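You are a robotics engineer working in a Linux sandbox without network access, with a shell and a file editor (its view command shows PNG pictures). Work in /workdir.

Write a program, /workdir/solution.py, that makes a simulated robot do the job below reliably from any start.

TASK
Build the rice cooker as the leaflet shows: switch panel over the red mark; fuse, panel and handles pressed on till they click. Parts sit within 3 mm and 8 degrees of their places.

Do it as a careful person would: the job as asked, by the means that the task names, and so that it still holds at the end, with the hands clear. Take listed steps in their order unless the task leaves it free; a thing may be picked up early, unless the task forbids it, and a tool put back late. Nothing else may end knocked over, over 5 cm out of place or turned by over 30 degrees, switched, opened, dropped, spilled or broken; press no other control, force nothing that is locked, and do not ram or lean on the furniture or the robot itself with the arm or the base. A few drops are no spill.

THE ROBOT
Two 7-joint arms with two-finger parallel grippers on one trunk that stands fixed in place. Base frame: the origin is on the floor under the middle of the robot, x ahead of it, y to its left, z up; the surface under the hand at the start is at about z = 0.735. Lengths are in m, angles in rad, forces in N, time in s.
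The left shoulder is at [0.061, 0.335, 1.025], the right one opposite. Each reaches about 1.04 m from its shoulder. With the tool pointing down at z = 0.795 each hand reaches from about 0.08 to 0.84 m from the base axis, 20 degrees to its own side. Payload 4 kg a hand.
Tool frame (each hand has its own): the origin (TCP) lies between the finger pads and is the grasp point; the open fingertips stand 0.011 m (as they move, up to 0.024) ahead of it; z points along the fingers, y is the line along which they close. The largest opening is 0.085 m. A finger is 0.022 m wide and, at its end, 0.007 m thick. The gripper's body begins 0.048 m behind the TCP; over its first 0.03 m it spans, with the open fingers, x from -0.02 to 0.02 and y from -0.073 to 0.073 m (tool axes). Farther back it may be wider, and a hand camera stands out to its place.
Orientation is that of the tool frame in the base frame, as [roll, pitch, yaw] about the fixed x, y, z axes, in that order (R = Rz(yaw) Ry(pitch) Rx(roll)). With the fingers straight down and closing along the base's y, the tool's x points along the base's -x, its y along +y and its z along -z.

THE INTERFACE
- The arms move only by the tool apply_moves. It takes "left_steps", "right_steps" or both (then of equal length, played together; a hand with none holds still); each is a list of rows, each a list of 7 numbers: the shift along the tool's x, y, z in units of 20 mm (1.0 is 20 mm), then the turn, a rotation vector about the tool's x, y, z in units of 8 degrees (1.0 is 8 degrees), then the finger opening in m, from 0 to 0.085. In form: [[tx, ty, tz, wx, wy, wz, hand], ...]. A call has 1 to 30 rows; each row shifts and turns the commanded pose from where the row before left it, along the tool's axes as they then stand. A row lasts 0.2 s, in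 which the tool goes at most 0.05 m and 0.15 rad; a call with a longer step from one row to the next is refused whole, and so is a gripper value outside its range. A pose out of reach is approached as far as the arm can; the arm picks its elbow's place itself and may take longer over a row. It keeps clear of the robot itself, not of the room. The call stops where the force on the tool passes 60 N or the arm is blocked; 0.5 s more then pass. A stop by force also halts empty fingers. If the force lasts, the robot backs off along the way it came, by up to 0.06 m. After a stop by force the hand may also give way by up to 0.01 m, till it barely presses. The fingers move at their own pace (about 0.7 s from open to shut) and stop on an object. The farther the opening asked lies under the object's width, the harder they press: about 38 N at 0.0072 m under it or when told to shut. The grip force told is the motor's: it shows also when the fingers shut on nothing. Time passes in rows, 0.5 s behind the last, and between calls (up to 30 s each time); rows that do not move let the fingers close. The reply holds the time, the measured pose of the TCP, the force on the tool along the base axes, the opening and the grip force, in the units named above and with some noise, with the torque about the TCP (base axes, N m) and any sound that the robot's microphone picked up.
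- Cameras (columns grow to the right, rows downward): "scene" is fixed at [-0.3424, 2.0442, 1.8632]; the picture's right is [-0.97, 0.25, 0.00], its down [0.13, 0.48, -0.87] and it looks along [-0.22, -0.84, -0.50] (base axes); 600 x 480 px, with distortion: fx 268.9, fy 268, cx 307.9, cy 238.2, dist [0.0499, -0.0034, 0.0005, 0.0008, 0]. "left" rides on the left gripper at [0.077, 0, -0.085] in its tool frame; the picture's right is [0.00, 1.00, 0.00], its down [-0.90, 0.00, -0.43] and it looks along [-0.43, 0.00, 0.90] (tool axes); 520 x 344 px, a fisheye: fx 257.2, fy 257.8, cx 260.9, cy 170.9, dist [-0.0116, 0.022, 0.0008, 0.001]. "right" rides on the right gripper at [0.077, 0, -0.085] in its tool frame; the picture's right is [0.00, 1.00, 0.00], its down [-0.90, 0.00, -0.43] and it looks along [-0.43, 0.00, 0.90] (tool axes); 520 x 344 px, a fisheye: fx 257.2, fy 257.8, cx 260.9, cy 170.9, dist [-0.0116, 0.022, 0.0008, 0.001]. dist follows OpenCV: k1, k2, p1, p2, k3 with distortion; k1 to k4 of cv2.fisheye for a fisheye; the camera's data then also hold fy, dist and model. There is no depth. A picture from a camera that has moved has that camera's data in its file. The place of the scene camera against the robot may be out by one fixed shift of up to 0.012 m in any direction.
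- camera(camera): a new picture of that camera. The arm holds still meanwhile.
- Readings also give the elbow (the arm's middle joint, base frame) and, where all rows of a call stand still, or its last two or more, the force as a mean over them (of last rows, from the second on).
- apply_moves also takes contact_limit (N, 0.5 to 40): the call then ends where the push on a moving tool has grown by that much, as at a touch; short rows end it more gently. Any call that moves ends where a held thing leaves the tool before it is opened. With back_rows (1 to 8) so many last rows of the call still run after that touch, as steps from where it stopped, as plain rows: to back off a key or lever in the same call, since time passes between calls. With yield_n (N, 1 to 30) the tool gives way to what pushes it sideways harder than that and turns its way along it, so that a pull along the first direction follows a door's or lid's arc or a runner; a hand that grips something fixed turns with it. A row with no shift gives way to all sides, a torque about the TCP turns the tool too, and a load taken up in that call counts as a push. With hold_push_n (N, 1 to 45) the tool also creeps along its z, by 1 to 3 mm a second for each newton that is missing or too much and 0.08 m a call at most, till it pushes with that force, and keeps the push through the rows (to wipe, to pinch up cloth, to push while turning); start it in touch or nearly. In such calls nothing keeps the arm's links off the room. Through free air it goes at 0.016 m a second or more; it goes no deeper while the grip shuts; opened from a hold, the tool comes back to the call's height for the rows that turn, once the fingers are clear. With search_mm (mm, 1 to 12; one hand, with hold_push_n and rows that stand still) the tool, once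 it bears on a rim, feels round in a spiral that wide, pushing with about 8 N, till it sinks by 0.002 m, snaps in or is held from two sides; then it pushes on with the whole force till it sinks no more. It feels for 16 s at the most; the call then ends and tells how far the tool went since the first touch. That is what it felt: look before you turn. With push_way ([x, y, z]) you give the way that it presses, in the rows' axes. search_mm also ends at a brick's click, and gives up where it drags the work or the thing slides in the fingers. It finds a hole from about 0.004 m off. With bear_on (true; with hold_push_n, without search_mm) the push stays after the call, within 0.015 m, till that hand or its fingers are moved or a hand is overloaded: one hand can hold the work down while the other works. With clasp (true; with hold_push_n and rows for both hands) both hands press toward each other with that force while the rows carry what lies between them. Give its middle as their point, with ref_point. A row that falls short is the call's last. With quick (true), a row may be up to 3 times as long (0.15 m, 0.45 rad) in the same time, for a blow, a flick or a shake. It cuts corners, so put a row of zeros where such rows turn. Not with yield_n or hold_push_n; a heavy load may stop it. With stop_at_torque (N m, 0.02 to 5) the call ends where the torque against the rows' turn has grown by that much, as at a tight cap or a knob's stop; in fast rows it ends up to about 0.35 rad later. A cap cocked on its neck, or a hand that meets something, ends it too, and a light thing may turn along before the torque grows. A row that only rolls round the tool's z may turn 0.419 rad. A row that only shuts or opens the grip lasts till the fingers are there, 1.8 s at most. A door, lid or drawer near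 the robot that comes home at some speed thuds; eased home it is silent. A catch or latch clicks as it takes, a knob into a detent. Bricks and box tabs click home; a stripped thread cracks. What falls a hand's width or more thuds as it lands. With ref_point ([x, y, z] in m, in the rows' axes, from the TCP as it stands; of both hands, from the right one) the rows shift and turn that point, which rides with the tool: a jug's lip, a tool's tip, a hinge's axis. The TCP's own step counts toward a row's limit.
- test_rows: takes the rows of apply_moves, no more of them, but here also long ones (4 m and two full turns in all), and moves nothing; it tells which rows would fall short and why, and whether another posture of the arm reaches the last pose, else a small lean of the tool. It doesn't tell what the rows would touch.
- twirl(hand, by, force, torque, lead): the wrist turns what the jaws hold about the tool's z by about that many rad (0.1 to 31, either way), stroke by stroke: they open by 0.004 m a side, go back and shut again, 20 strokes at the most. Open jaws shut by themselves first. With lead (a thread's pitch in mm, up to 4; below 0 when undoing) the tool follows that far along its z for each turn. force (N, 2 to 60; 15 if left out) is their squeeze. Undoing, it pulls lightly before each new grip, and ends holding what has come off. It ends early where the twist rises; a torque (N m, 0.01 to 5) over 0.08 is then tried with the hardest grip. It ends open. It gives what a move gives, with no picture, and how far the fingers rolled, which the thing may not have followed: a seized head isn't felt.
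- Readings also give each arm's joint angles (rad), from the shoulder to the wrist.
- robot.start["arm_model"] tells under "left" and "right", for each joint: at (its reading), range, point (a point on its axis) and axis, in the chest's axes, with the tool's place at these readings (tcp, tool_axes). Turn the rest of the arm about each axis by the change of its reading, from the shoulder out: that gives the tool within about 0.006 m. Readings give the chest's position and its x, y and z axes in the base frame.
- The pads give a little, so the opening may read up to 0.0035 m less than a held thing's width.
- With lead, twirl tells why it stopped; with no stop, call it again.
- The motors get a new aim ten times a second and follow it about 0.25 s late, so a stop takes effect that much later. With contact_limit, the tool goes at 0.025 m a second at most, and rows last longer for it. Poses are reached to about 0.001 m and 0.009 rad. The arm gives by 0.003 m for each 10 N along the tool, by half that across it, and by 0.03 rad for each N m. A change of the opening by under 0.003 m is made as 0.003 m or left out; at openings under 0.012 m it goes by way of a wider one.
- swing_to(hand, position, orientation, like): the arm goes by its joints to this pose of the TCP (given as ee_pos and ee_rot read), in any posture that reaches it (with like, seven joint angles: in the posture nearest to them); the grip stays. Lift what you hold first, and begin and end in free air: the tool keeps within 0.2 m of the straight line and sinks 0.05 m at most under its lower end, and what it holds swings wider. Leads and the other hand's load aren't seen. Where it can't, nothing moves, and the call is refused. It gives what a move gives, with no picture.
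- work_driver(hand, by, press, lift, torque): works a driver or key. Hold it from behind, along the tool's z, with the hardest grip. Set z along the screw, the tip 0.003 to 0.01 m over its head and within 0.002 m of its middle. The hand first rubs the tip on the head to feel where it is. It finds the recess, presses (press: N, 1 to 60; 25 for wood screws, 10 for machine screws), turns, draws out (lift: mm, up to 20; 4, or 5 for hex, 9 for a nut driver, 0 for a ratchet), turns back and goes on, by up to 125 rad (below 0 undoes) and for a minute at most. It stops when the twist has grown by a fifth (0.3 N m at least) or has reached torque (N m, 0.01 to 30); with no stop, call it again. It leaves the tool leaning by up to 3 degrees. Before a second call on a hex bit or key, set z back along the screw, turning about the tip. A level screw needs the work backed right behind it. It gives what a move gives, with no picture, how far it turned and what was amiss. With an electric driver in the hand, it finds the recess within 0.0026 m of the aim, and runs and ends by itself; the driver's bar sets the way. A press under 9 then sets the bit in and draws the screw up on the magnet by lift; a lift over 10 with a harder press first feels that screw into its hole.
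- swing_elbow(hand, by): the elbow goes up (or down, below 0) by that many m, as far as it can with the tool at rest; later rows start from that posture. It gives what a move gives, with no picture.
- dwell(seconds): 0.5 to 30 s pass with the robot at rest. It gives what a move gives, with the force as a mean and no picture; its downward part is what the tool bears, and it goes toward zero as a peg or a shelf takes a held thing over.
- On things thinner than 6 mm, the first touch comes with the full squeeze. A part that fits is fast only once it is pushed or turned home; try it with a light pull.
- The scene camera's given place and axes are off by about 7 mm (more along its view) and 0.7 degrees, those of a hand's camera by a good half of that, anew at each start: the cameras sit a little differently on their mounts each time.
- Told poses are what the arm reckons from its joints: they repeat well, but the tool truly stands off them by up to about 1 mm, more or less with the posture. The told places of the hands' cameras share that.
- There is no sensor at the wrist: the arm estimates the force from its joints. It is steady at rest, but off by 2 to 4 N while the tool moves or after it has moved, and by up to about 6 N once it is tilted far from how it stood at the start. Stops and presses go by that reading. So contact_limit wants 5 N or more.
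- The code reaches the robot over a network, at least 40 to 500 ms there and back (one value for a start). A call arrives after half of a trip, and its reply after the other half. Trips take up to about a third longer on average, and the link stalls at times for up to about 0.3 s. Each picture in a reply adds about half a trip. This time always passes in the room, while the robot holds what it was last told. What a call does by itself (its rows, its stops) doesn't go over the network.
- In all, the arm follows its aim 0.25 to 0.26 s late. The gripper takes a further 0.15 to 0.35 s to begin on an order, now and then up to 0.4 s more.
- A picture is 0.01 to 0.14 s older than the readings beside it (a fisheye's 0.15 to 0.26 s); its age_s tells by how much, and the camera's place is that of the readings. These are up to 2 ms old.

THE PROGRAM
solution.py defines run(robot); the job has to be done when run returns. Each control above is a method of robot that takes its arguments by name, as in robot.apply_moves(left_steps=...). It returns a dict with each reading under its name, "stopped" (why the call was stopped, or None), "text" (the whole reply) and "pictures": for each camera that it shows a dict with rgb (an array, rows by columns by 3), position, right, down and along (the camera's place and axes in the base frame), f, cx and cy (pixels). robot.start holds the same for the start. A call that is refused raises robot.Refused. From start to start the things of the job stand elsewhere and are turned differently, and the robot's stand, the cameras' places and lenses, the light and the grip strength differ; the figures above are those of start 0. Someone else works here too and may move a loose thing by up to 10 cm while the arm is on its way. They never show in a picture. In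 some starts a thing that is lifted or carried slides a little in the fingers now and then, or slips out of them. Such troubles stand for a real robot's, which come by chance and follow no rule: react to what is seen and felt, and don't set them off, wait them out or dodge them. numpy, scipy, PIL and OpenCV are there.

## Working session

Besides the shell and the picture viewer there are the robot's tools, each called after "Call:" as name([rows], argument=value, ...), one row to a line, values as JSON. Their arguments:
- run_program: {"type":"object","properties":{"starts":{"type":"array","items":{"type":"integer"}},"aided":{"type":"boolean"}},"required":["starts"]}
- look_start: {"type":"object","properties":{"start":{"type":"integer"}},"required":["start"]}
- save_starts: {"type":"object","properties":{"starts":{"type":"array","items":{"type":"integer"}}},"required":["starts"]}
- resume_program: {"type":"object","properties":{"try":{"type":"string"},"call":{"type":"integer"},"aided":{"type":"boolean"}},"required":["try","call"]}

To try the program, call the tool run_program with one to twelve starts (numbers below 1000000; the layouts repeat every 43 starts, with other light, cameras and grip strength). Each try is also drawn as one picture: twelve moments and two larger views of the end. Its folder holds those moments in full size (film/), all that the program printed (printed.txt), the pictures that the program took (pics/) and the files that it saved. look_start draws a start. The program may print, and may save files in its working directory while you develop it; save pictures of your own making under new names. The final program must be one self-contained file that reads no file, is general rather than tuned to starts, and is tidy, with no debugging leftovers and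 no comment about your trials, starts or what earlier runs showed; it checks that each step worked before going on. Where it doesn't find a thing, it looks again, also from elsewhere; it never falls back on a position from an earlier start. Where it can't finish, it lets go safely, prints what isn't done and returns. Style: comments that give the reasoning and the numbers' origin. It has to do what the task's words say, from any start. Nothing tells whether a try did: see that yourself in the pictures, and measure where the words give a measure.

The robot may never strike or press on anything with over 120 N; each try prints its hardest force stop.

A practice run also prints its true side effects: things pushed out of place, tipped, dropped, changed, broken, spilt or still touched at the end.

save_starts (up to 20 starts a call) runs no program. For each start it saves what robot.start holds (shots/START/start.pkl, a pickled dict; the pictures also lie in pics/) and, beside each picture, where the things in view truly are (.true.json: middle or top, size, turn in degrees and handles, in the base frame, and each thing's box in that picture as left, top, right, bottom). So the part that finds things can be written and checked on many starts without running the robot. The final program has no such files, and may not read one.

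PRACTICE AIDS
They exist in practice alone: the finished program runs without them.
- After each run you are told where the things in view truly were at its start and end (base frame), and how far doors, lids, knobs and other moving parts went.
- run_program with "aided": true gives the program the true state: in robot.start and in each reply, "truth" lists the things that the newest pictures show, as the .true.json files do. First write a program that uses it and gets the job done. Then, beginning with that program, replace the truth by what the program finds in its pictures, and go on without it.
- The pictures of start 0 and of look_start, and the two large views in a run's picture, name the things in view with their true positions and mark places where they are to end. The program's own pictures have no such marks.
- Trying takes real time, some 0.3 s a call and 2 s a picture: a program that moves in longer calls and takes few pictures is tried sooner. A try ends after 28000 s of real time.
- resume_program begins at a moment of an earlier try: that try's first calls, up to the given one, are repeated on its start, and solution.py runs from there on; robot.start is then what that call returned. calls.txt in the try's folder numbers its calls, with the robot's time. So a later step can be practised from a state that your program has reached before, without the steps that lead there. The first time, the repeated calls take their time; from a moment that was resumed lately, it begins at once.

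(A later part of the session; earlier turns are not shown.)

Call:
run_program(starts=[44,45,47,50,51,53,60,61,62,58], aided=true)

```text
start 44: the program ran to its end; ended at 1206 s after 765 calls; force stops 0; side effects: none; picture: runs/021_start44/film.png
truly, at the start (base frame, m): rice cooker base middle [0.595, -0.163, 0.748], turned 1.0 degrees; ceramic post middle [0.392, -0.032, 0.746], turned 78.0 degrees; ceramic post middle [0.69, -0.047, 0.746], turned 53.0 degrees; ceramic post middle [0.366, -0.095, 0.746], turned 35.0 degrees; switch arm middle [0.547, 0.071, 0.739], turned -54.0 degrees; sensor spring middle [0.592, -0.04, 0.741], turned 89.0 degrees; heating plate middle [0.406, 0.203, 0.745], turned -178.0 degrees; pot sensor middle [0.446, -0.092, 0.743], turned 178.0 degrees; rice cooker shell middle [0.701, 0.13, 0.785], turned -90.0 degrees; inner pot middle [0.707, -0.377, 0.78], turned -94.0 degrees; rice cooker lid middle [0.525, -0.355, 0.756], turned -94.0 degrees; thermal fuse middle [0.743, -0.124, 0.741], turned -143.0 degrees; switch panel middle [0.738, -0.236, 0.743], turned -87.0 degrees; side handle middle [0.464, -0.222, 0.744], turned 87.0 degrees; side handle middle [0.506, 0.007, 0.744], turned 104.0 degrees; steel thumb nut middle [0.48, 0.313, 0.741], turned -90.0 degrees
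truly, at the end (base frame, m): rice cooker base middle [0.595, -0.163, 0.748], turned 1.0 degrees; heating plate middle [0.595, -0.163, 0.764], turned -119.0 degrees; pot sensor middle [0.596, -0.163, 0.771], turned -178.0 degrees; rice cooker shell middle [0.595, -0.172, 0.801], turned 1.0 degrees; inner pot middle [0.595, -0.163, 0.818], turned -92.0 degrees; rice cooker lid middle [0.595, -0.163, 0.877], turned -94.0 degrees; switch panel middle [0.597, -0.254, 0.787], turned 1.0 degrees; side handle middle [0.69, -0.161, 0.83], turned 1.0 degrees; side handle middle [0.501, -0.164, 0.83], turned -179.0 degrees; motor end bell middle [0.525, 0.393, 0.754], turned 0.0 degrees; motor stator middle [0.525, 0.478, 0.753], turned 0.0 degrees; steel thumb nut middle [0.48, 0.313, 0.741], turned -90.0 degrees; spacer sleeve middle [0.48, 0.543, 0.741], turned -90.0 degrees; steel thumb nut middle [0.535, 0.313, 0.741], turned -90.0 degrees; front fan guard middle [0.7, 0.371, 0.754], turned 0.0 degrees; motor rotor middle [0.755, 0.508, 0.8], turned -90.0 degrees
end 765 1206 left 0

start 45: the program ran to its end; ended at 1313 s after 673 calls; force stops 0; side effects: none; picture: runs/021_start45/film.png
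truly, at the start (base frame, m): rice cooker base middle [0.635, -0.089, 0.748], turned -86.0 degrees; ceramic post middle [0.405, 0.075, 0.746], turned 158.0 degrees; ceramic post middle [0.775, -0.043, 0.746], turned -128.0 degrees; switch arm middle [0.49, -0.24, 0.739], turned -1.0 degrees; sensor spring middle [0.683, -0.223, 0.741], turned 172.0 degrees; heating plate middle [0.471, 0.179, 0.745], turned -178.0 degrees; pot sensor middle [0.373, -0.185, 0.743], turned -18.0 degrees; rice cooker shell middle [0.675, 0.123, 0.785], turned -88.0 degrees; inner pot middle [0.715, -0.383, 0.78], turned -90.0 degrees; rice cooker lid middle [0.466, -0.403, 0.756], turned 152.0 degrees; thermal fuse middle [0.447, 0.047, 0.741], turned -175.0 degrees; switch panel middle [0.547, -0.223, 0.743], turned -95.0 degrees; side handle middle [0.751, -0.247, 0.744], turned -133.0 degrees; side handle middle [0.44, -0.153, 0.744], turned 139.0 degrees; steel thumb nut middle [0.48, 0.313, 0.741], turned -90.0 degrees; steel thumb nut middle [0.535, 0.313, 0.741], turned -90.0 degrees
truly, at the end (base frame, m): rice cooker base middle [0.636, -0.089, 0.748], turned -86.0 degrees; heating plate middle [0.636, -0.089, 0.764], turned 154.0 degrees; pot sensor middle [0.637, -0.089, 0.771], turned 73.0 degrees; rice cooker shell middle [0.627, -0.087, 0.801], turned -97.0 degrees; inner pot middle [0.636, -0.089, 0.818], turned -97.0 degrees; rice cooker lid middle [0.636, -0.089, 0.877], turned 143.0 degrees; switch panel middle [0.545, -0.077, 0.787], turned -97.0 degrees; side handle middle [0.648, 0.005, 0.83], turned 83.0 degrees; motor end bell middle [0.525, 0.393, 0.754], turned 0.0 degrees; motor stator middle [0.525, 0.478, 0.753], turned 0.0 degrees; front fan guard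 middle [0.7, 0.371, 0.754], turned 0.0 degrees; motor rotor middle [0.755, 0.508, 0.8], turned -90.0 degrees; guard cap middle [0.755, 0.581, 0.742], turned -90.0 degrees
end 673 1313 left 0

start 47: the program ran to its end; ended at 1358 s after 797 calls; force stops 0; side effects: none; picture: runs/021_start47/film.png
truly, at the start (base frame, m): rice cooker base middle [0.659, -0.142, 0.748], turned -96.0 degrees; ceramic post middle [0.605, -0.006, 0.746], turned 8.0 degrees; ceramic post middle [0.523, -0.007, 0.746], turned -91.0 degrees; ceramic post middle [0.455, -0.049, 0.746], turned -43.0 degrees; switch arm middle [0.44, -0.19, 0.739], turned -30.0 degrees; sensor spring middle [0.792, -0.131, 0.741], turned 58.0 degrees; heating plate middle [0.508, 0.124, 0.745], turned -146.0 degrees; pot sensor middle [0.81, -0.295, 0.743], turned 108.0 degrees; rice cooker shell middle [0.751, 0.08, 0.785], turned -90.0 degrees; inner pot middle [0.738, -0.428, 0.78], turned -95.0 degrees; rice cooker lid middle [0.463, -0.388, 0.756], turned -140.0 degrees; thermal fuse middle [0.799, -0.067, 0.741], turned -113.0 degrees; switch panel middle [0.517, -0.215, 0.743], turned 54.0 degrees; side handle middle [0.527, -0.118, 0.744], turned -25.0 degrees; side handle middle [0.732, -0.288, 0.744], turned 139.0 degrees; steel thumb nut middle [0.53, 0.263, 0.741], turned -90.0 degrees
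truly, at the end (base frame, m): rice cooker base middle [0.658, -0.142, 0.748], turned -96.0 degrees; heating plate middle [0.66, -0.143, 0.764], turned -96.0 degrees; pot sensor middle [0.659, -0.143, 0.771], turned 102.0 degrees; rice cooker shell middle [0.65, -0.141, 0.801], turned -97.0 degrees; inner pot middle [0.738, -0.428, 0.78], turned -95.0 degrees; rice cooker lid middle [0.463, -0.388, 0.756], turned -140.0 degrees; switch panel middle [0.568, -0.131, 0.788], turned -96.0 degrees; side handle middle [0.671, -0.048, 0.83], turned 84.0 degrees; side handle middle [0.648, -0.235, 0.83], turned -97.0 degrees; motor end bell middle [0.575, 0.343, 0.754], turned 0.0 degrees; motor stator middle [0.575, 0.428, 0.753], turned 0.0 degrees; steel thumb nut middle [0.53, 0.263, 0.741], turned -90.0 degrees; steel thumb nut middle [0.585, 0.263, 0.741], turned -90.0 degrees; front fan guard middle [0.75, 0.321, 0.754], turned 0.0 degrees; motor rotor middle [0.805, 0.458, 0.8], turned -90.0 degrees; guard cap middle [0.805, 0.531, 0.742], turned -90.0 degrees
end 797 1358 left 3

start 50: the program ran to its end; ended at 1123 s after 576 calls; force stops 0; side effects: none; picture: runs/021_start50/film.png
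truly, at the start (base frame, m): rice cooker base middle [0.614, -0.105, 0.748], turned -90.0 degrees; ceramic post middle [0.4, 0.104, 0.746], turned -19.0 degrees; ceramic post middle [0.545, 0.109, 0.746], turned 28.0 degrees; ceramic post middle [0.72, 0.018, 0.746], turned -148.0 degrees; switch arm middle [0.485, -0.127, 0.739], turned -6.0 degrees; sensor spring middle [0.663, -0.218, 0.741], turned 94.0 degrees; heating plate middle [0.503, 0.208, 0.745], turned 171.0 degrees; pot sensor middle [0.518, -0.227, 0.743], turned -114.0 degrees; rice cooker shell middle [0.69, 0.159, 0.785], turned -90.0 degrees; inner pot middle [0.692, -0.365, 0.78], turned -102.0 degrees; rice cooker lid middle [0.343, -0.298, 0.756], turned -139.0 degrees; switch panel middle [0.768, -0.234, 0.743], turned -92.0 degrees; side handle middle [0.484, 0.048, 0.744], turned 127.0 degrees; side handle middle [0.416, -0.092, 0.744], turned 1.0 degrees; steel thumb nut middle [0.48, 0.313, 0.741], turned -90.0 degrees; steel thumb nut middle [0.535, 0.313, 0.741], turned -90.0 degrees
truly, at the end (base frame, m): rice cooker base middle [0.615, -0.105, 0.748], turned -90.0 degrees; heating plate middle [0.616, -0.105, 0.764], turned 150.0 degrees; pot sensor middle [0.616, -0.105, 0.771], turned -114.0 degrees; rice cooker shell middle [0.606, -0.106, 0.801], turned -79.0 degrees; inner pot middle [0.692, -0.365, 0.78], turned -102.0 degrees; rice cooker lid middle [0.343, -0.298, 0.756], turned -139.0 degrees; switch panel middle [0.525, -0.122, 0.788], turned -77.0 degrees; side handle middle [0.597, -0.011, 0.83], turned 102.0 degrees; side handle middle [0.633, -0.197, 0.83], turned -79.0 degrees; motor end bell middle [0.525, 0.393, 0.754], turned 0.0 degrees; motor stator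 middle [0.525, 0.478, 0.753], turned 0.0 degrees; steel thumb nut middle [0.48, 0.313, 0.741], turned -90.0 degrees; front fan guard middle [0.7, 0.371, 0.754], turned 0.0 degrees; motor rotor middle [0.755, 0.508, 0.8], turned -90.0 degrees; guard cap middle [0.755, 0.581, 0.742], turned -90.0 degrees
end 576 1123 left 3

start 51: the program ran to its end; ended at 1438 s after 782 calls; force stops 0; side effects: none; picture: runs/021_start51/film.png
truly, at the start (base frame, m): rice cooker base middle [0.667, -0.093, 0.748], turned -85.0 degrees; ceramic post middle [0.703, -0.248, 0.746], turned 163.0 degrees; ceramic post middle [0.525, 0.036, 0.746], turned -56.0 degrees; ceramic post middle [0.625, 0.025, 0.746], turned -84.0 degrees; switch arm middle [0.53, -0.102, 0.739], turned 35.0 degrees; sensor spring middle [0.662, -0.226, 0.741], turned 80.0 degrees; heating plate middle [0.411, 0.12, 0.745], turned 42.0 degrees; pot sensor middle [0.793, -0.138, 0.743], turned -96.0 degrees; rice cooker shell middle [0.751, 0.13, 0.785], turned -90.0 degrees; inner pot middle [0.74, -0.359, 0.78], turned -85.0 degrees; rice cooker lid middle [0.464, -0.279, 0.756], turned -102.0 degrees; thermal fuse middle [0.79, -0.083, 0.741], turned -41.0 degrees; switch panel middle [0.769, -0.222, 0.743], turned -40.0 degrees; side handle middle [0.59, 0.185, 0.744], turned -179.0 degrees; side handle middle [0.424, -0.14, 0.744], turned -143.0 degrees; steel thumb nut middle [0.53, 0.313, 0.741], turned -90.0 degrees
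truly, at the end (base frame, m): rice cooker base middle [0.667, -0.093, 0.748], turned -85.0 degrees; rice cooker shell middle [0.658, -0.095, 0.801], turned -84.0 degrees; inner pot middle [0.667, -0.094, 0.818], turned -79.0 degrees; rice cooker lid middle [0.669, -0.093, 0.877], turned -95.0 degrees; switch panel middle [0.576, -0.103, 0.787], turned -84.0 degrees; side handle middle [0.658, 0.0, 0.83], turned 96.0 degrees; side handle middle [0.677, -0.188, 0.83], turned -84.0 degrees; motor end bell middle [0.575, 0.393, 0.754], turned 0.0 degrees; motor stator middle [0.575, 0.478, 0.753], turned 0.0 degrees; steel thumb nut middle [0.53, 0.313, 0.741], turned -90.0 degrees; steel thumb nut middle [0.585, 0.313, 0.741], turned -90.0 degrees; front fan guard middle [0.75, 0.371, 0.754], turned 0.0 degrees; motor rotor middle [0.805, 0.508, 0.8], turned -90.0 degrees; guard cap middle [0.805, 0.581, 0.742], turned -90.0 degrees
end 782 1438 left 0

start 53: the program ran to its end; ended at 827 s after 486 calls; force stops 0; side effects: none; picture: runs/021_start53/film.png
truly, at the start (base frame, m): rice cooker base middle [0.612, -0.104, 0.748], turned -93.0 degrees; ceramic post middle [0.745, -0.114, 0.746], turned 4.0 degrees; ceramic post middle [0.499, -0.056, 0.746], turned -108.0 degrees; ceramic post middle [0.413, 0.121, 0.746], turned -72.0 degrees; switch arm middle [0.379, -0.111, 0.739], turned 108.0 degrees; sensor spring middle [0.583, -0.222, 0.741], turned 7.0 degrees; heating plate middle [0.53, 0.161, 0.745], turned -90.0 degrees; pot sensor middle [0.699, -0.234, 0.743], turned -168.0 degrees; rice cooker shell middle [0.701, 0.13, 0.785], turned -90.0 degrees; inner pot middle [0.681, -0.389, 0.78], turned -89.0 degrees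; rice cooker lid middle [0.373, -0.345, 0.756], turned 82.0 degrees; thermal fuse middle [0.761, -0.274, 0.741], turned 11.0 degrees; switch panel middle [0.481, -0.171, 0.743], turned -98.0 degrees; side handle middle [0.538, 0.034, 0.744], turned -8.0 degrees; side handle middle [0.507, -0.249, 0.744], turned 106.0 degrees; steel thumb nut middle [0.535, 0.313, 0.741], turned -90.0 degrees
truly, at the end (base frame, m): rice cooker base middle [0.613, -0.103, 0.748], turned -93.0 degrees; switch arm middle [0.585, -0.101, 0.747], turned -93.0 degrees; heating plate middle [0.614, -0.103, 0.764], turned -93.0 degrees; pot sensor middle [0.613, -0.103, 0.771], turned -172.0 degrees; rice cooker shell middle [0.649, 0.012, 0.805], turned -90.0 degrees; inner pot middle [0.681, -0.389, 0.78], turned -89.0 degrees; rice cooker lid middle [0.373, -0.345, 0.756], turned 82.0 degrees; thermal fuse middle [0.633, -0.143, 0.751], turned 87.0 degrees; switch panel middle [0.481, -0.171, 0.743], turned -98.0 degrees; side handle middle [0.538, 0.034, 0.744], turned -8.0 degrees; side handle middle [0.507, -0.249, 0.744], turned 106.0 degrees; motor end bell middle [0.525, 0.393, 0.754], turned 0.0 degrees; motor stator middle [0.525, 0.478, 0.753], turned 0.0 degrees; steel thumb nut middle [0.48, 0.313, 0.741], turned -90.0 degrees; front fan guard middle [0.7, 0.371, 0.754], turned 0.0 degrees; motor rotor middle [0.755, 0.508, 0.8], turned -90.0 degrees
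end 486 827 left 6

start 60: the program ran to its end; ended at 602 s after 371 calls; force stops 0; side effects: none; picture: runs/021_start60/film.png
truly, at the start (base frame, m): rice cooker base middle [0.666, -0.111, 0.748], turned -89.0 degrees; ceramic post middle [0.49, -0.132, 0.746], turned -75.0 degrees; ceramic post middle [0.651, -0.24, 0.746], turned 107.0 degrees; ceramic post middle [0.563, 0.143, 0.746], turned -20.0 degrees; switch arm middle [0.488, -0.205, 0.739], turned 100.0 degrees; sensor spring middle [0.542, -0.127, 0.741], turned 159.0 degrees; heating plate middle [0.405, 0.065, 0.745], turned 156.0 degrees; pot sensor middle [0.808, -0.206, 0.743], turned 136.0 degrees; rice cooker shell middle [0.751, 0.13, 0.785], turned -90.0 degrees; inner pot middle [0.753, -0.362, 0.78], turned -97.0 degrees; rice cooker lid middle [0.539, -0.362, 0.756], turned -171.0 degrees; thermal fuse middle [0.525, -0.068, 0.741], turned 157.0 degrees; switch panel middle [0.806, -0.077, 0.743], turned -43.0 degrees; side handle middle [0.403, -0.185, 0.744], turned 87.0 degrees; side handle middle [0.596, -0.233, 0.744], turned -101.0 degrees; steel thumb nut middle [0.53, 0.313, 0.741], turned -90.0 degrees
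truly, at the end (base frame, m): rice cooker base middle [0.667, -0.111, 0.748], turned -89.0 degrees; ceramic post middle [0.645, -0.075, 0.754], turned -75.0 degrees; ceramic post middle [0.709, -0.111, 0.754], turned 108.0 degrees; ceramic post middle [0.647, -0.148, 0.754], turned -18.0 degrees; switch arm middle [0.638, -0.111, 0.747], turned -89.0 degrees; sensor spring middle [0.668, -0.112, 0.757], turned 159.0 degrees; heating plate middle [0.555, -0.047, 0.75], turned 150.0 degrees; pot sensor middle [0.808, -0.206, 0.743], turned 136.0 degrees; rice cooker shell middle [0.751, 0.13, 0.785], turned -90.0 degrees; inner pot middle [0.753, -0.362, 0.78], turned -97.0 degrees; rice cooker lid middle [0.539, -0.362, 0.756], turned -171.0 degrees; thermal fuse middle [0.69, -0.149, 0.751], turned 91.0 degrees; switch panel middle [0.806, -0.077, 0.743], turned -43.0 degrees; side handle middle [0.403, -0.185, 0.744], turned 87.0 degrees; side handle middle [0.596, -0.233, 0.744], turned -101.0 degrees; motor end bell middle [0.575, 0.393, 0.754], turned 0.0 degrees
end 371 602 left 8

start 61: the program ran to its end; ended at 1252 s after 791 calls; force stops 0; side effects: none; picture: runs/021_start61/film.png
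truly, at the start (base frame, m): rice cooker base middle [0.605, -0.125, 0.748], turned -88.0 degrees; ceramic post middle [0.413, -0.096, 0.746], turned 7.0 degrees; ceramic post middle [0.717, -0.147, 0.746], turned 165.0 degrees; ceramic post middle [0.629, 0.016, 0.746], turned 65.0 degrees; switch arm middle [0.356, -0.239, 0.739], turned -116.0 degrees; sensor spring middle [0.415, 0.001, 0.741], turned -160.0 degrees; heating plate middle [0.314, 0.062, 0.745], turned -93.0 degrees; pot sensor middle [0.705, 0.012, 0.743], turned 78.0 degrees; rice cooker shell middle [0.685, 0.152, 0.785], turned -85.0 degrees; inner pot middle [0.715, -0.36, 0.78], turned -90.0 degrees; rice cooker lid middle [0.513, -0.373, 0.756], turned -99.0 degrees; thermal fuse middle [0.721, -0.035, 0.741], turned 78.0 degrees; switch panel middle [0.538, 0.015, 0.743], turned 82.0 degrees; side handle middle [0.481, -0.137, 0.744], turned 14.0 degrees; side handle middle [0.451, -0.195, 0.744], turned -100.0 degrees; steel thumb nut middle [0.535, 0.313, 0.741], turned -90.0 degrees
truly, at the end (base frame, m): rice cooker base middle [0.606, -0.125, 0.748], turned -87.0 degrees; heating plate middle [0.607, -0.124, 0.764], turned -87.0 degrees; rice cooker shell middle [0.598, -0.127, 0.801], turned -74.0 degrees; inner pot middle [0.607, -0.125, 0.818], turned -89.0 degrees; rice cooker lid middle [0.606, -0.125, 0.877], turned -98.0 degrees; switch panel middle [0.518, -0.15, 0.787], turned -75.0 degrees; side handle middle [0.632, -0.216, 0.83], turned 105.0 degrees; motor end bell middle [0.525, 0.393, 0.754], turned 0.0 degrees; motor stator middle [0.525, 0.478, 0.753], turned 0.0 degrees; steel thumb nut middle [0.48, 0.313, 0.741], turned -90.0 degrees; steel thumb nut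 middle [0.535, 0.313, 0.741], turned -90.0 degrees; front fan guard middle [0.7, 0.371, 0.754], turned 0.0 degrees; motor rotor middle [0.755, 0.508, 0.8], turned -90.0 degrees; guard cap middle [0.755, 0.581, 0.742], turned -90.0 degrees
end 791 1252 left 0

start 62: the program ran to its end; ended at 723 s after 362 calls; force stops 0; side effects: none; picture: runs/021_start62/film.png
truly, at the start (base frame, m): rice cooker base middle [0.693, -0.102, 0.748], turned -174.0 degrees; ceramic post middle [0.392, -0.198, 0.746], turned 97.0 degrees; ceramic post middle [0.458, -0.192, 0.746], turned 125.0 degrees; ceramic post middle [0.385, -0.107, 0.746], turned -118.0 degrees; switch arm middle [0.571, -0.324, 0.739], turned 98.0 degrees; sensor spring middle [0.57, -0.149, 0.741], turned 157.0 degrees; heating plate middle [0.453, 0.184, 0.745], turned 63.0 degrees; pot sensor middle [0.526, -0.054, 0.743], turned 17.0 degrees; rice cooker shell middle [0.695, 0.127, 0.785], turned -91.0 degrees; inner pot middle [0.708, -0.358, 0.78], turned -88.0 degrees; rice cooker lid middle [0.435, -0.397, 0.756], turned 92.0 degrees; thermal fuse middle [0.66, -0.239, 0.741], turned 31.0 degrees; switch panel middle [0.54, -0.226, 0.743], turned 44.0 degrees; side handle middle [0.486, 0.062, 0.744], turned 150.0 degrees; side handle middle [0.467, -0.085, 0.744], turned -178.0 degrees; steel thumb nut middle [0.48, 0.313, 0.741], turned -90.0 degrees
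truly, at the end (base frame, m): rice cooker base middle [0.692, -0.102, 0.748], turned -174.0 degrees; ceramic post middle [0.726, -0.078, 0.754], turned -138.0 degrees; ceramic post middle [0.697, -0.144, 0.754], turned 136.0 degrees; ceramic post middle [0.653, -0.085, 0.754], turned -86.0 degrees; switch arm middle [0.693, -0.07, 0.751], turned 105.0 degrees; sensor spring middle [0.57, -0.149, 0.741], turned 157.0 degrees; heating plate middle [0.453, 0.184, 0.745], turned 63.0 degrees; pot sensor middle [0.526, -0.054, 0.743], turned 17.0 degrees; rice cooker shell middle [0.695, 0.127, 0.785], turned -91.0 degrees; inner pot middle [0.708, -0.358, 0.78], turned -88.0 degrees; rice cooker lid middle [0.435, -0.397, 0.756], turned 92.0 degrees; thermal fuse middle [0.657, -0.129, 0.751], turned 6.0 degrees; switch panel middle [0.54, -0.226, 0.743], turned 44.0 degrees; side handle middle [0.486, 0.062, 0.744], turned 150.0 degrees; side handle middle [0.467, -0.085, 0.744], turned -178.0 degrees; motor end bell middle [0.525, 0.393, 0.754], turned 0.0 degrees
end 362 723 left 10

start 58: the program ran to its end; ended at 581 s after 298 calls; force stops 0; side effects: none; picture: runs/021_start58/film.png
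truly, at the start (base frame, m): rice cooker base middle [0.621, -0.103, 0.748], turned -89.0 degrees; ceramic post middle [0.448, 0.011, 0.746], turned 86.0 degrees; ceramic post middle [0.543, 0.22, 0.746], turned -87.0 degrees; ceramic post middle [0.559, 0.182, 0.746], turned -36.0 degrees; switch arm middle [0.483, -0.255, 0.739], turned -4.0 degrees; sensor spring middle [0.757, -0.134, 0.741], turned -12.0 degrees; heating plate middle [0.443, 0.197, 0.745], turned -164.0 degrees; pot sensor middle [0.743, -0.233, 0.743], turned 13.0 degrees; rice cooker shell middle [0.701, 0.13, 0.785], turned -90.0 degrees; inner pot middle [0.692, -0.385, 0.78], turned -90.0 degrees; rice cooker lid middle [0.339, -0.332, 0.756], turned 101.0 degrees; thermal fuse middle [0.494, 0.012, 0.741], turned -24.0 degrees; switch panel middle [0.383, -0.135, 0.743], turned -33.0 degrees; side handle middle [0.599, -0.246, 0.744], turned 79.0 degrees; side handle middle [0.499, 0.063, 0.744], turned 121.0 degrees; steel thumb nut middle [0.535, 0.313, 0.741], turned -90.0 degrees
truly, at the end (base frame, m): rice cooker base middle [0.62, -0.103, 0.748], turned -89.0 degrees; switch arm middle [0.593, -0.104, 0.747], turned -89.0 degrees; heating plate middle [0.622, -0.103, 0.764], turned 151.0 degrees; rice cooker shell middle [0.701, 0.13, 0.785], turned -90.0 degrees; inner pot middle [0.692, -0.385, 0.78], turned -90.0 degrees; rice cooker lid middle [0.339, -0.332, 0.756], turned 101.0 degrees; thermal fuse middle [0.644, -0.141, 0.751], turned -89.0 degrees; switch panel middle [0.383, -0.135, 0.743], turned -33.0 degrees; side handle middle [0.599, -0.246, 0.744], turned 79.0 degrees; side handle middle [0.499, 0.063, 0.744], turned 121.0 degrees
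end 298 580 left 6
```

```bash
cd /workdir && cat > g.sh <<'EOF'
python f.py "$@" | grep -v "load post\|load fuse\|load handle\|load sensor\|load panel\|load arm\|load spring\|^The rice" | sed 's/np.float64//g; s/  */ /g; s/; looking again//' | cut -c1-150 | awk '/^\[/{h=$0;next}{if(h){print h;h=""};print}'
EOF
sh g.sh 21:45 21:61 21:50 21:47
```

```text
===== 021_start45
the right hand has no clear way
[28] t=60 ceramic post SEAT right w15 [775. -41. 746.] h60 l21 -> [677. -84. 743.] h64 l21
PLAN {'ceramic post': 'hover', 'heating plate': 'hover', 'pot sensor': 'mid'}
DROP ceramic post hover [677. -85. 782.]
the ceramic post has slipped out of the fingers
 search ceramic post [((0.77), 677, -85, 754), ((0.77), 677, -85, 754), ((0.36), 504, -231, 743), ((0.31), 509, -216, 743)]
 found ceramic post 0.77 [677. -85. 754.] [0. 0. 1.]
[73] t=162 ceramic post SEAT right w15 [ 751. -171. 746.] h45 l7 -> [612. -52. 743.] h49 l7
 [82] loose post 0.00/63 d[ -7.7 -18.3 0. ] r[0. 0. 0.] | t-e [-75.3 -12.8 0. ] tilt 0
the ceramic post is not where it was
the right hand has no clear way
 search ceramic post [((0.85), 668, -202, 746), ((0.51), 508, -216, 743), ((0.35), 503, -231, 743), ((0.35), 484, 163, 765)]
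 found ceramic post 0.85 [ 668. -202. 746.] [0. 0. 1.]
[272] t=546 heating plate SEAT right w52 [471. 180. 744.] h2 l0 -> [636. -89. 755.] h-26 l0
DROP heating plate hover [636. -89. 793.]
the heating plate has slipped out of the fingers
 still base [ 0.32 3286. ]
 search heating plate [((0.71), 635, -87, 764)]
 found heating plate 0.71 [635. -87. 764.] [0. 0. 1.]
[315] t=629 pot sensor SEAT left w25 [ 373. -184. 743.] h-45 l7 -> [635. -88. 768.] h-33 l7
DROP pot sensor mid [ 486. -142. 799.]
the pot sensor has slipped out of the fingers
 search pot sensor [((0.72), 513, -171, 743), ((0.62), 633, -88, 771), ((0.59), 635, -92, 782), ((0.22), 675, -93, 782)]
 found pot sensor 0.72 [ 513. -171. 743.] [0. 0. 1.]
[389] t=778 shell SEAT left w5 [684. 125. 785.] h-88 l0 -> [635. -88. 751.] h-97 l0
 [406] load shell 0.89/311 d[ 0.1 -0.4 5.7] r[ 0.4 0.3 -0.6] | t-e [-1.3 0.7 -1.2] tilt 1
[528] t=1044 switch panel SEAT right w46 [359. -5. 763.] h-30 l7 -> [544. -77. 759.] h-7 l7
 [569] host plate 0.96/167 d[ 0.7 -1.5 0. ] r[0. 0. 9.5] | t-e [-0. -0.1 -0.2] tilt 0
 centre shell [ 0.1 -0.8] [-0.3 -0.4] [-0.1 -0.6]
[574] t=1125 inner pot SEAT right w8 [ 713. -383. 780.] h-135 l25 -> [636. -89. 780.] h-142 l25
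 centre inner pot [-0.9 2.6] [-0.8 2.1] [-0.8 2.3]
 centre inner pot [-0.2 0.4] [-0.3 -0.4] [-0.3 0. ]
[635] t=1241 lid SEAT right w30 [ 465. -402. 756.] h-90 l0 -> [636. -89. 856.] h-97 l0
 centre lid [0.2 0.7] [ 0.2 -0.6] [0.2 0. ]
===== 021_start61
 search switch panel [((0.9), 537, 16, 743), ((0.29), 545, 1, 763)]
 found switch panel 0.90 [537. 16. 743.] [0. 1. 0.]
[40] t=101 ceramic post SEAT right w15 [ 717. -147. 746.] h90 l0 -> [ 647. -123. 743.] h93 l0
PLAN {'pot sensor': 'mid', 'sensor spring': 'mid', 'side handle': 'hover'}
[150] t=256 thermal fuse down left w26 [381. -90. 741.] h-132 l45 -> [380. -90. 735.] h-150 l45
 [175] loose fuse 0.51/71 d[-0.6 1.5 0. ] r[0. 0. 8.4] | t-e [-0.4 -1.5 0. ] tilt 0
the thermal fuse is not where it was
[246] t=414 sensor spring SEAT right w16 [415. 2. 741.] h180 l0 -> [ 607. -125. 751.] h-177 l0
DROP sensor spring mid [511. -62. 792.]
the sensor spring has slipped out of the fingers
 search sensor spring [((0.72), 511, -63, 741), ((0.44), 509, -63, 743), ((0.09), 427, -242, 743), ((0.0), 602, -126, 757)]
 found sensor spring 0.72 [511. -63. 741.] [0. 0. 1.]
[330] t=537 pot sensor SEAT right w25 [704. 12. 743.] h75 l14 -> [ 607. -125. 768.] h77 l14
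DROP pot sensor mid [657. -56. 797.]
the pot sensor has slipped out of the fingers
 search pot sensor [((0.79), 698, -17, 743), ((0.68), 605, -122, 771), ((0.52), 794, 116, 743), ((0.51), 606, -123, 782)]
 found pot sensor 0.79 [698. -17. 743.] [0. 0. 1.]
[367] t=594 pot sensor SEAT right w25 [698. -17. 743.] h60 l7 -> [ 606. -125. 768.] h59 l7
 [375] loose sensor 0.44/85 d[1.1 0.5 0. ] r[0. 0. 0.] | t-e [-0.5 -0.6 0. ] tilt 180
 [392] seat sensor 0.72/65 d[-1.3 -1.7 0. ] r[0. 0. 0.] | t-e [0.1 1.2 0. ] tilt 180
 faces False z agree 1.0 y agree 1.0
[430] t=692 side handle SEAT right w46 [ 480. -137. 743.] h14 l7 -> [ 629. -216. 821.] h104 l7
DROP side handle hover [ 630. -216. 858.]
the side handle has slipped out of the fingers
 search side handle [((0.66), 630, -215, 830), ((0.31), 668, -194, 751), ((0.3), 529, -18, 743), ((0.22), 448, -151, 743)]
 found side handle 0.66 [ 630. -215. 830.] [0. 0. 1.]
[471] t=761 side handle SEAT right w46 [ 630. -215. 830.] h105 l0 -> [ 630. -216. 821.] h105 l0
 [477] host shell 0.86/57 d[0. 0.7 0. ] r[ 0. 0. -5.9] | t-e [ 0.4 -0.9 0. ] tilt 0
 [492] host shell 0.97/75 d[ 0.3 -0.3 0. ] r[0. 0. 5.9] | t-e [-0.1 0.4 0. ] tilt 0
[553] t=882 switch panel down left w46 [440. 10. 743.] h-158 l35 -> [420. 10. 735.] h-150 l55
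 lower -1.7 False
[577] t=920 switch panel SEAT left w46 [419. 11. 763.] h-150 l7 -> [ 519. -152. 759.] h16 l7
 [587] host shell 0.66/119 d[-0.6 2.5 0. ] r[ 0. 0. -0.1] | t-e [ 0.5 -1.5 0. ] tilt 0
 [622] host plate 0.96/166 d[ 1.5 -0.1 0. ] r[ 0. 0. -9.7] | t-e [ 0. 0.4 -0.2] tilt 0
 centre shell [0.2 0.5] [0.1 1.1] [0.2 0.8]
 centre shell [0.2 0.5] [0.1 1. ] [0.1 0.7]
[650] t=1040 inner pot SEAT right w8 [ 717. -360. 780.] h-135 l25 -> [ 607. -126. 780.] h-134 l25
 centre inner pot [-0.2 2.5] [-0.3 0.9] [-0.2 1.7]
 centre inner pot [-0.2 2. ] [-0.3 0. ] [-0.2 1. ]
 centre inner pot [0. 0.2] [-0.1 -1.4] [-0. -0.6]
[733] t=1164 lid SEAT right w30 [ 513. -373. 756.] h-90 l0 -> [ 606. -126. 856.] h-89 l0
 centre lid [-1.9 1.9] [-1.3 0. ] [-1.6 1. ]
 centre lid [0.4 0.3] [ 0.5 -0.9] [ 0.5 -0.3]
===== 021_start50
[20] t=45 ceramic post SEAT right w15 [718. 17. 746.] h60 l14 -> [ 656. -106. 743.] h60 l14
PLAN {'lid': 'hover', 'switch panel': 'hover', 'shell': 'hover'}
[104] t=209 thermal fuse down right w26 [ 759. -129. 741.] h136 l45 -> [360. 10. 735.] h150 l45
 [128] loose fuse 0.77/82 d[-0.6 0.8 0. ] r[ 0. 0. -4.1] | t-e [-0.4 0.2 0. ] tilt 0
[262] t=480 shell SEAT left w5 [698. 157. 785.] h-90 l0 -> [ 616. -105. 751.] h-89 l0
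 [274] load shell 0.89/303 d[ 0.8 -0.2 2.5] r[ 0.4 -0. 0.3] | t-e [ 1.4 1. -1.1] tilt 1
DROP shell hover [ 615. -105. 840.]
the shell has slipped out of the fingers
 search shell [((0.69), 615, -107, 801)]
 found shell 0.69 [ 615. -107. 801.] [0. 0. 1.]
 [303] seat shell 0.46/231 d[0.5 0.5 0. ] r[ 0. 0. -1.3] | t-e [-0.1 0.7 0. ] tilt 0
[303] t=556 shell SEAT left w5 [ 616. -105. 801.] h-95 l0 -> [ 616. -105. 751.] h-93 l0
 [309] loose shell 0.87/310 d[-1.5 -2.4 0. ] r[ 0. 0. -9.6] | t-e [1.5 1.5 0. ] tilt 0
[433] t=792 switch panel SEAT right w46 [379. -10. 763.] h-29 l7 -> [ 525. -124. 759.] h11 l7
DROP switch panel hover [ 525. -121. 819.]
the switch panel has slipped out of the fingers
 still shell [ 0.49 1481. ]
 search switch panel [((0.4), 529, -131, 787)]
 search switch panel [((0.49), 527, -130, 787)]
the switch panel is not in sight
 search switch panel [((0.46), 531, -142, 787)]
 search switch panel [((0.45), 528, -136, 787)]
the switch panel is not in sight
 still shell [ 0.47 1500. ]
 search switch panel [((0.41), 531, -140, 787)]
 search switch panel [((0.29), 535, -145, 787)]
the switch panel is not in sight
Not mounted: switch panel, inner pot, lid
===== 021_start47
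 search sensor spring [((0.7), 793, -132, 741), ((0.32), 790, -131, 743), ((0.21), 472, -475, 743)]
 found sensor spring 0.70 [ 793. -132. 741.] [0. 0. 1.]
[43] t=98 ceramic post SEAT right w15 [606. -7. 746.] h90 l0 -> [ 702. -148. 743.] h84 l0
 [50] loose post 0.03/40 d[15.2 19.6 0. ] r[0. 0. 0.] | t-e [-47.7 -60.5 0. ] tilt 0
the ceramic post is not where it was
 search ceramic post [((0.89), 574, -50, 746), ((0.41), 541, -233, 743), ((0.38), 578, -60, 746), ((0.3), 458, 80, 762)]
 found ceramic post 0.89 [574. -50. 746.] [0. 0. 1.]
[71] t=147 ceramic post SEAT right w15 [574. -50. 746.] h90 l0 -> [ 702. -147. 743.] h84 l0
PLAN {'switch panel': 'hover', 'thermal fuse': 'hover', 'switch arm': 'mid'}
[96] t=190 ceramic post SEAT right w15 [524. -8. 746.] h90 l0 -> [ 643. -104. 743.] h84 l0
 check post 0.31/65 (4)
[180] t=302 thermal fuse down left w26 [411. 0. 741.] h-140 l55 -> [410. 0. 735.] h-150 l35
 [204] loose fuse 0.60/81 d[ 0.4 -2.1 0. ] r[0. 0. 6.2] | t-e [-0.4 1.1 0. ] tilt 0
[206] t=347 thermal fuse SEAT right w12 [410. -2. 743.] h126 l0 -> [ 677. -183. 743.] h84 l0
 [215] loose fuse 1.00/83 d[-0.5 1.8 0. ] r[ 0. 0. -6.3] | t-e [ 0.1 -0.7 0. ] tilt 0
DROP thermal fuse hover [ 678. -183. 779.]
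the thermal fuse has slipped out of the fingers
 search thermal fuse [((0.85), 677, -183, 751), ((0.35), 473, -303, 741), ((0.28), 478, -305, 748), ((0.23), 387, -352, 741)]
 found thermal fuse 0.85 [ 677. -183. 751.] [0. 0. 1.]
[278] t=462 switch arm SEAT right w9 [ 455. -167. 739.] h-120 l7 -> [ 659. -143. 743.] h174 l7
DROP switch arm mid [ 581. -150. 791.]
the switch arm has slipped out of the fingers
 search switch arm [((0.91), 562, -139, 739), ((0.52), 535, -195, 739), ((0.31), 512, 115, 758), ((0.24), 479, 60, 758)]
 found switch arm 0.91 [ 562. -139. 739.] [0. 0. 1.]
[392] t=681 pot sensor SEAT right w25 [ 810. -295. 743.] h-150 l14 -> [ 660. -144. 768.] h-157 l14
 faces False z agree 1.0 y agree 1.0
[455] t=779 side handle SEAT right w46 [ 733. -289. 743.] h139 l0 -> [ 649. -238. 821.] h-96 l0
 [461] host shell 0.74/149 d[0.4 2.7 0. ] r[0. 0. 0.5] | t-e [ 0.4 -0.6 0. ] tilt 0
[487] t=832 side handle SEAT right w46 [ 528. -119. 743.] h-25 l7 -> [670. -47. 821.] h84 l7
 lower 8.1 True
 slide 0
 lower 7.7 True
 lower 7.7 True
 lower 8.4 True
 trial [0. 0.9]
[583] t=985 switch panel SEAT right w46 [410. -20. 763.] h150 l7 -> [ 570. -132. 759.] h-6 l7
 [606] apply_moves stopped in row 7 (right hand): the held thing left the tool; the commanded pose is now the measured one {'heard': 'thud', 'open': (
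the switch panel has slipped out of the fingers
 search switch panel [((0.79), 449, -68, 743), ((0.38), 570, -133, 787), ((0.19), 456, -79, 758)]
 found switch panel 0.79 [449. -68. 743.] [0. 1. 0.]
 faces False z agree 1.0 y agree 1.0
[686] t=1140 switch panel SEAT right w46 [410. -20. 763.] h149 l7 -> [ 569. -131. 759.] h-7 l7
DROP switch panel hover [ 569. -130. 819.]
the switch panel has slipped out of the fingers
 search switch panel [((0.48), 571, -124, 787)]
 still shell [ 0.44 1711. ]
 search switch panel [((0.44), 572, -119, 787)]
the switch panel is not in sight
 still shell [ 0.45 1605. ]
 search switch panel [((0.39), 573, -113, 787)]
 still shell [ 0.43 1731. ]
 search switch panel [((0.33), 577, -109, 787)]
the switch panel is not in sight
Not mounted: switch panel, inner pot, lid
```

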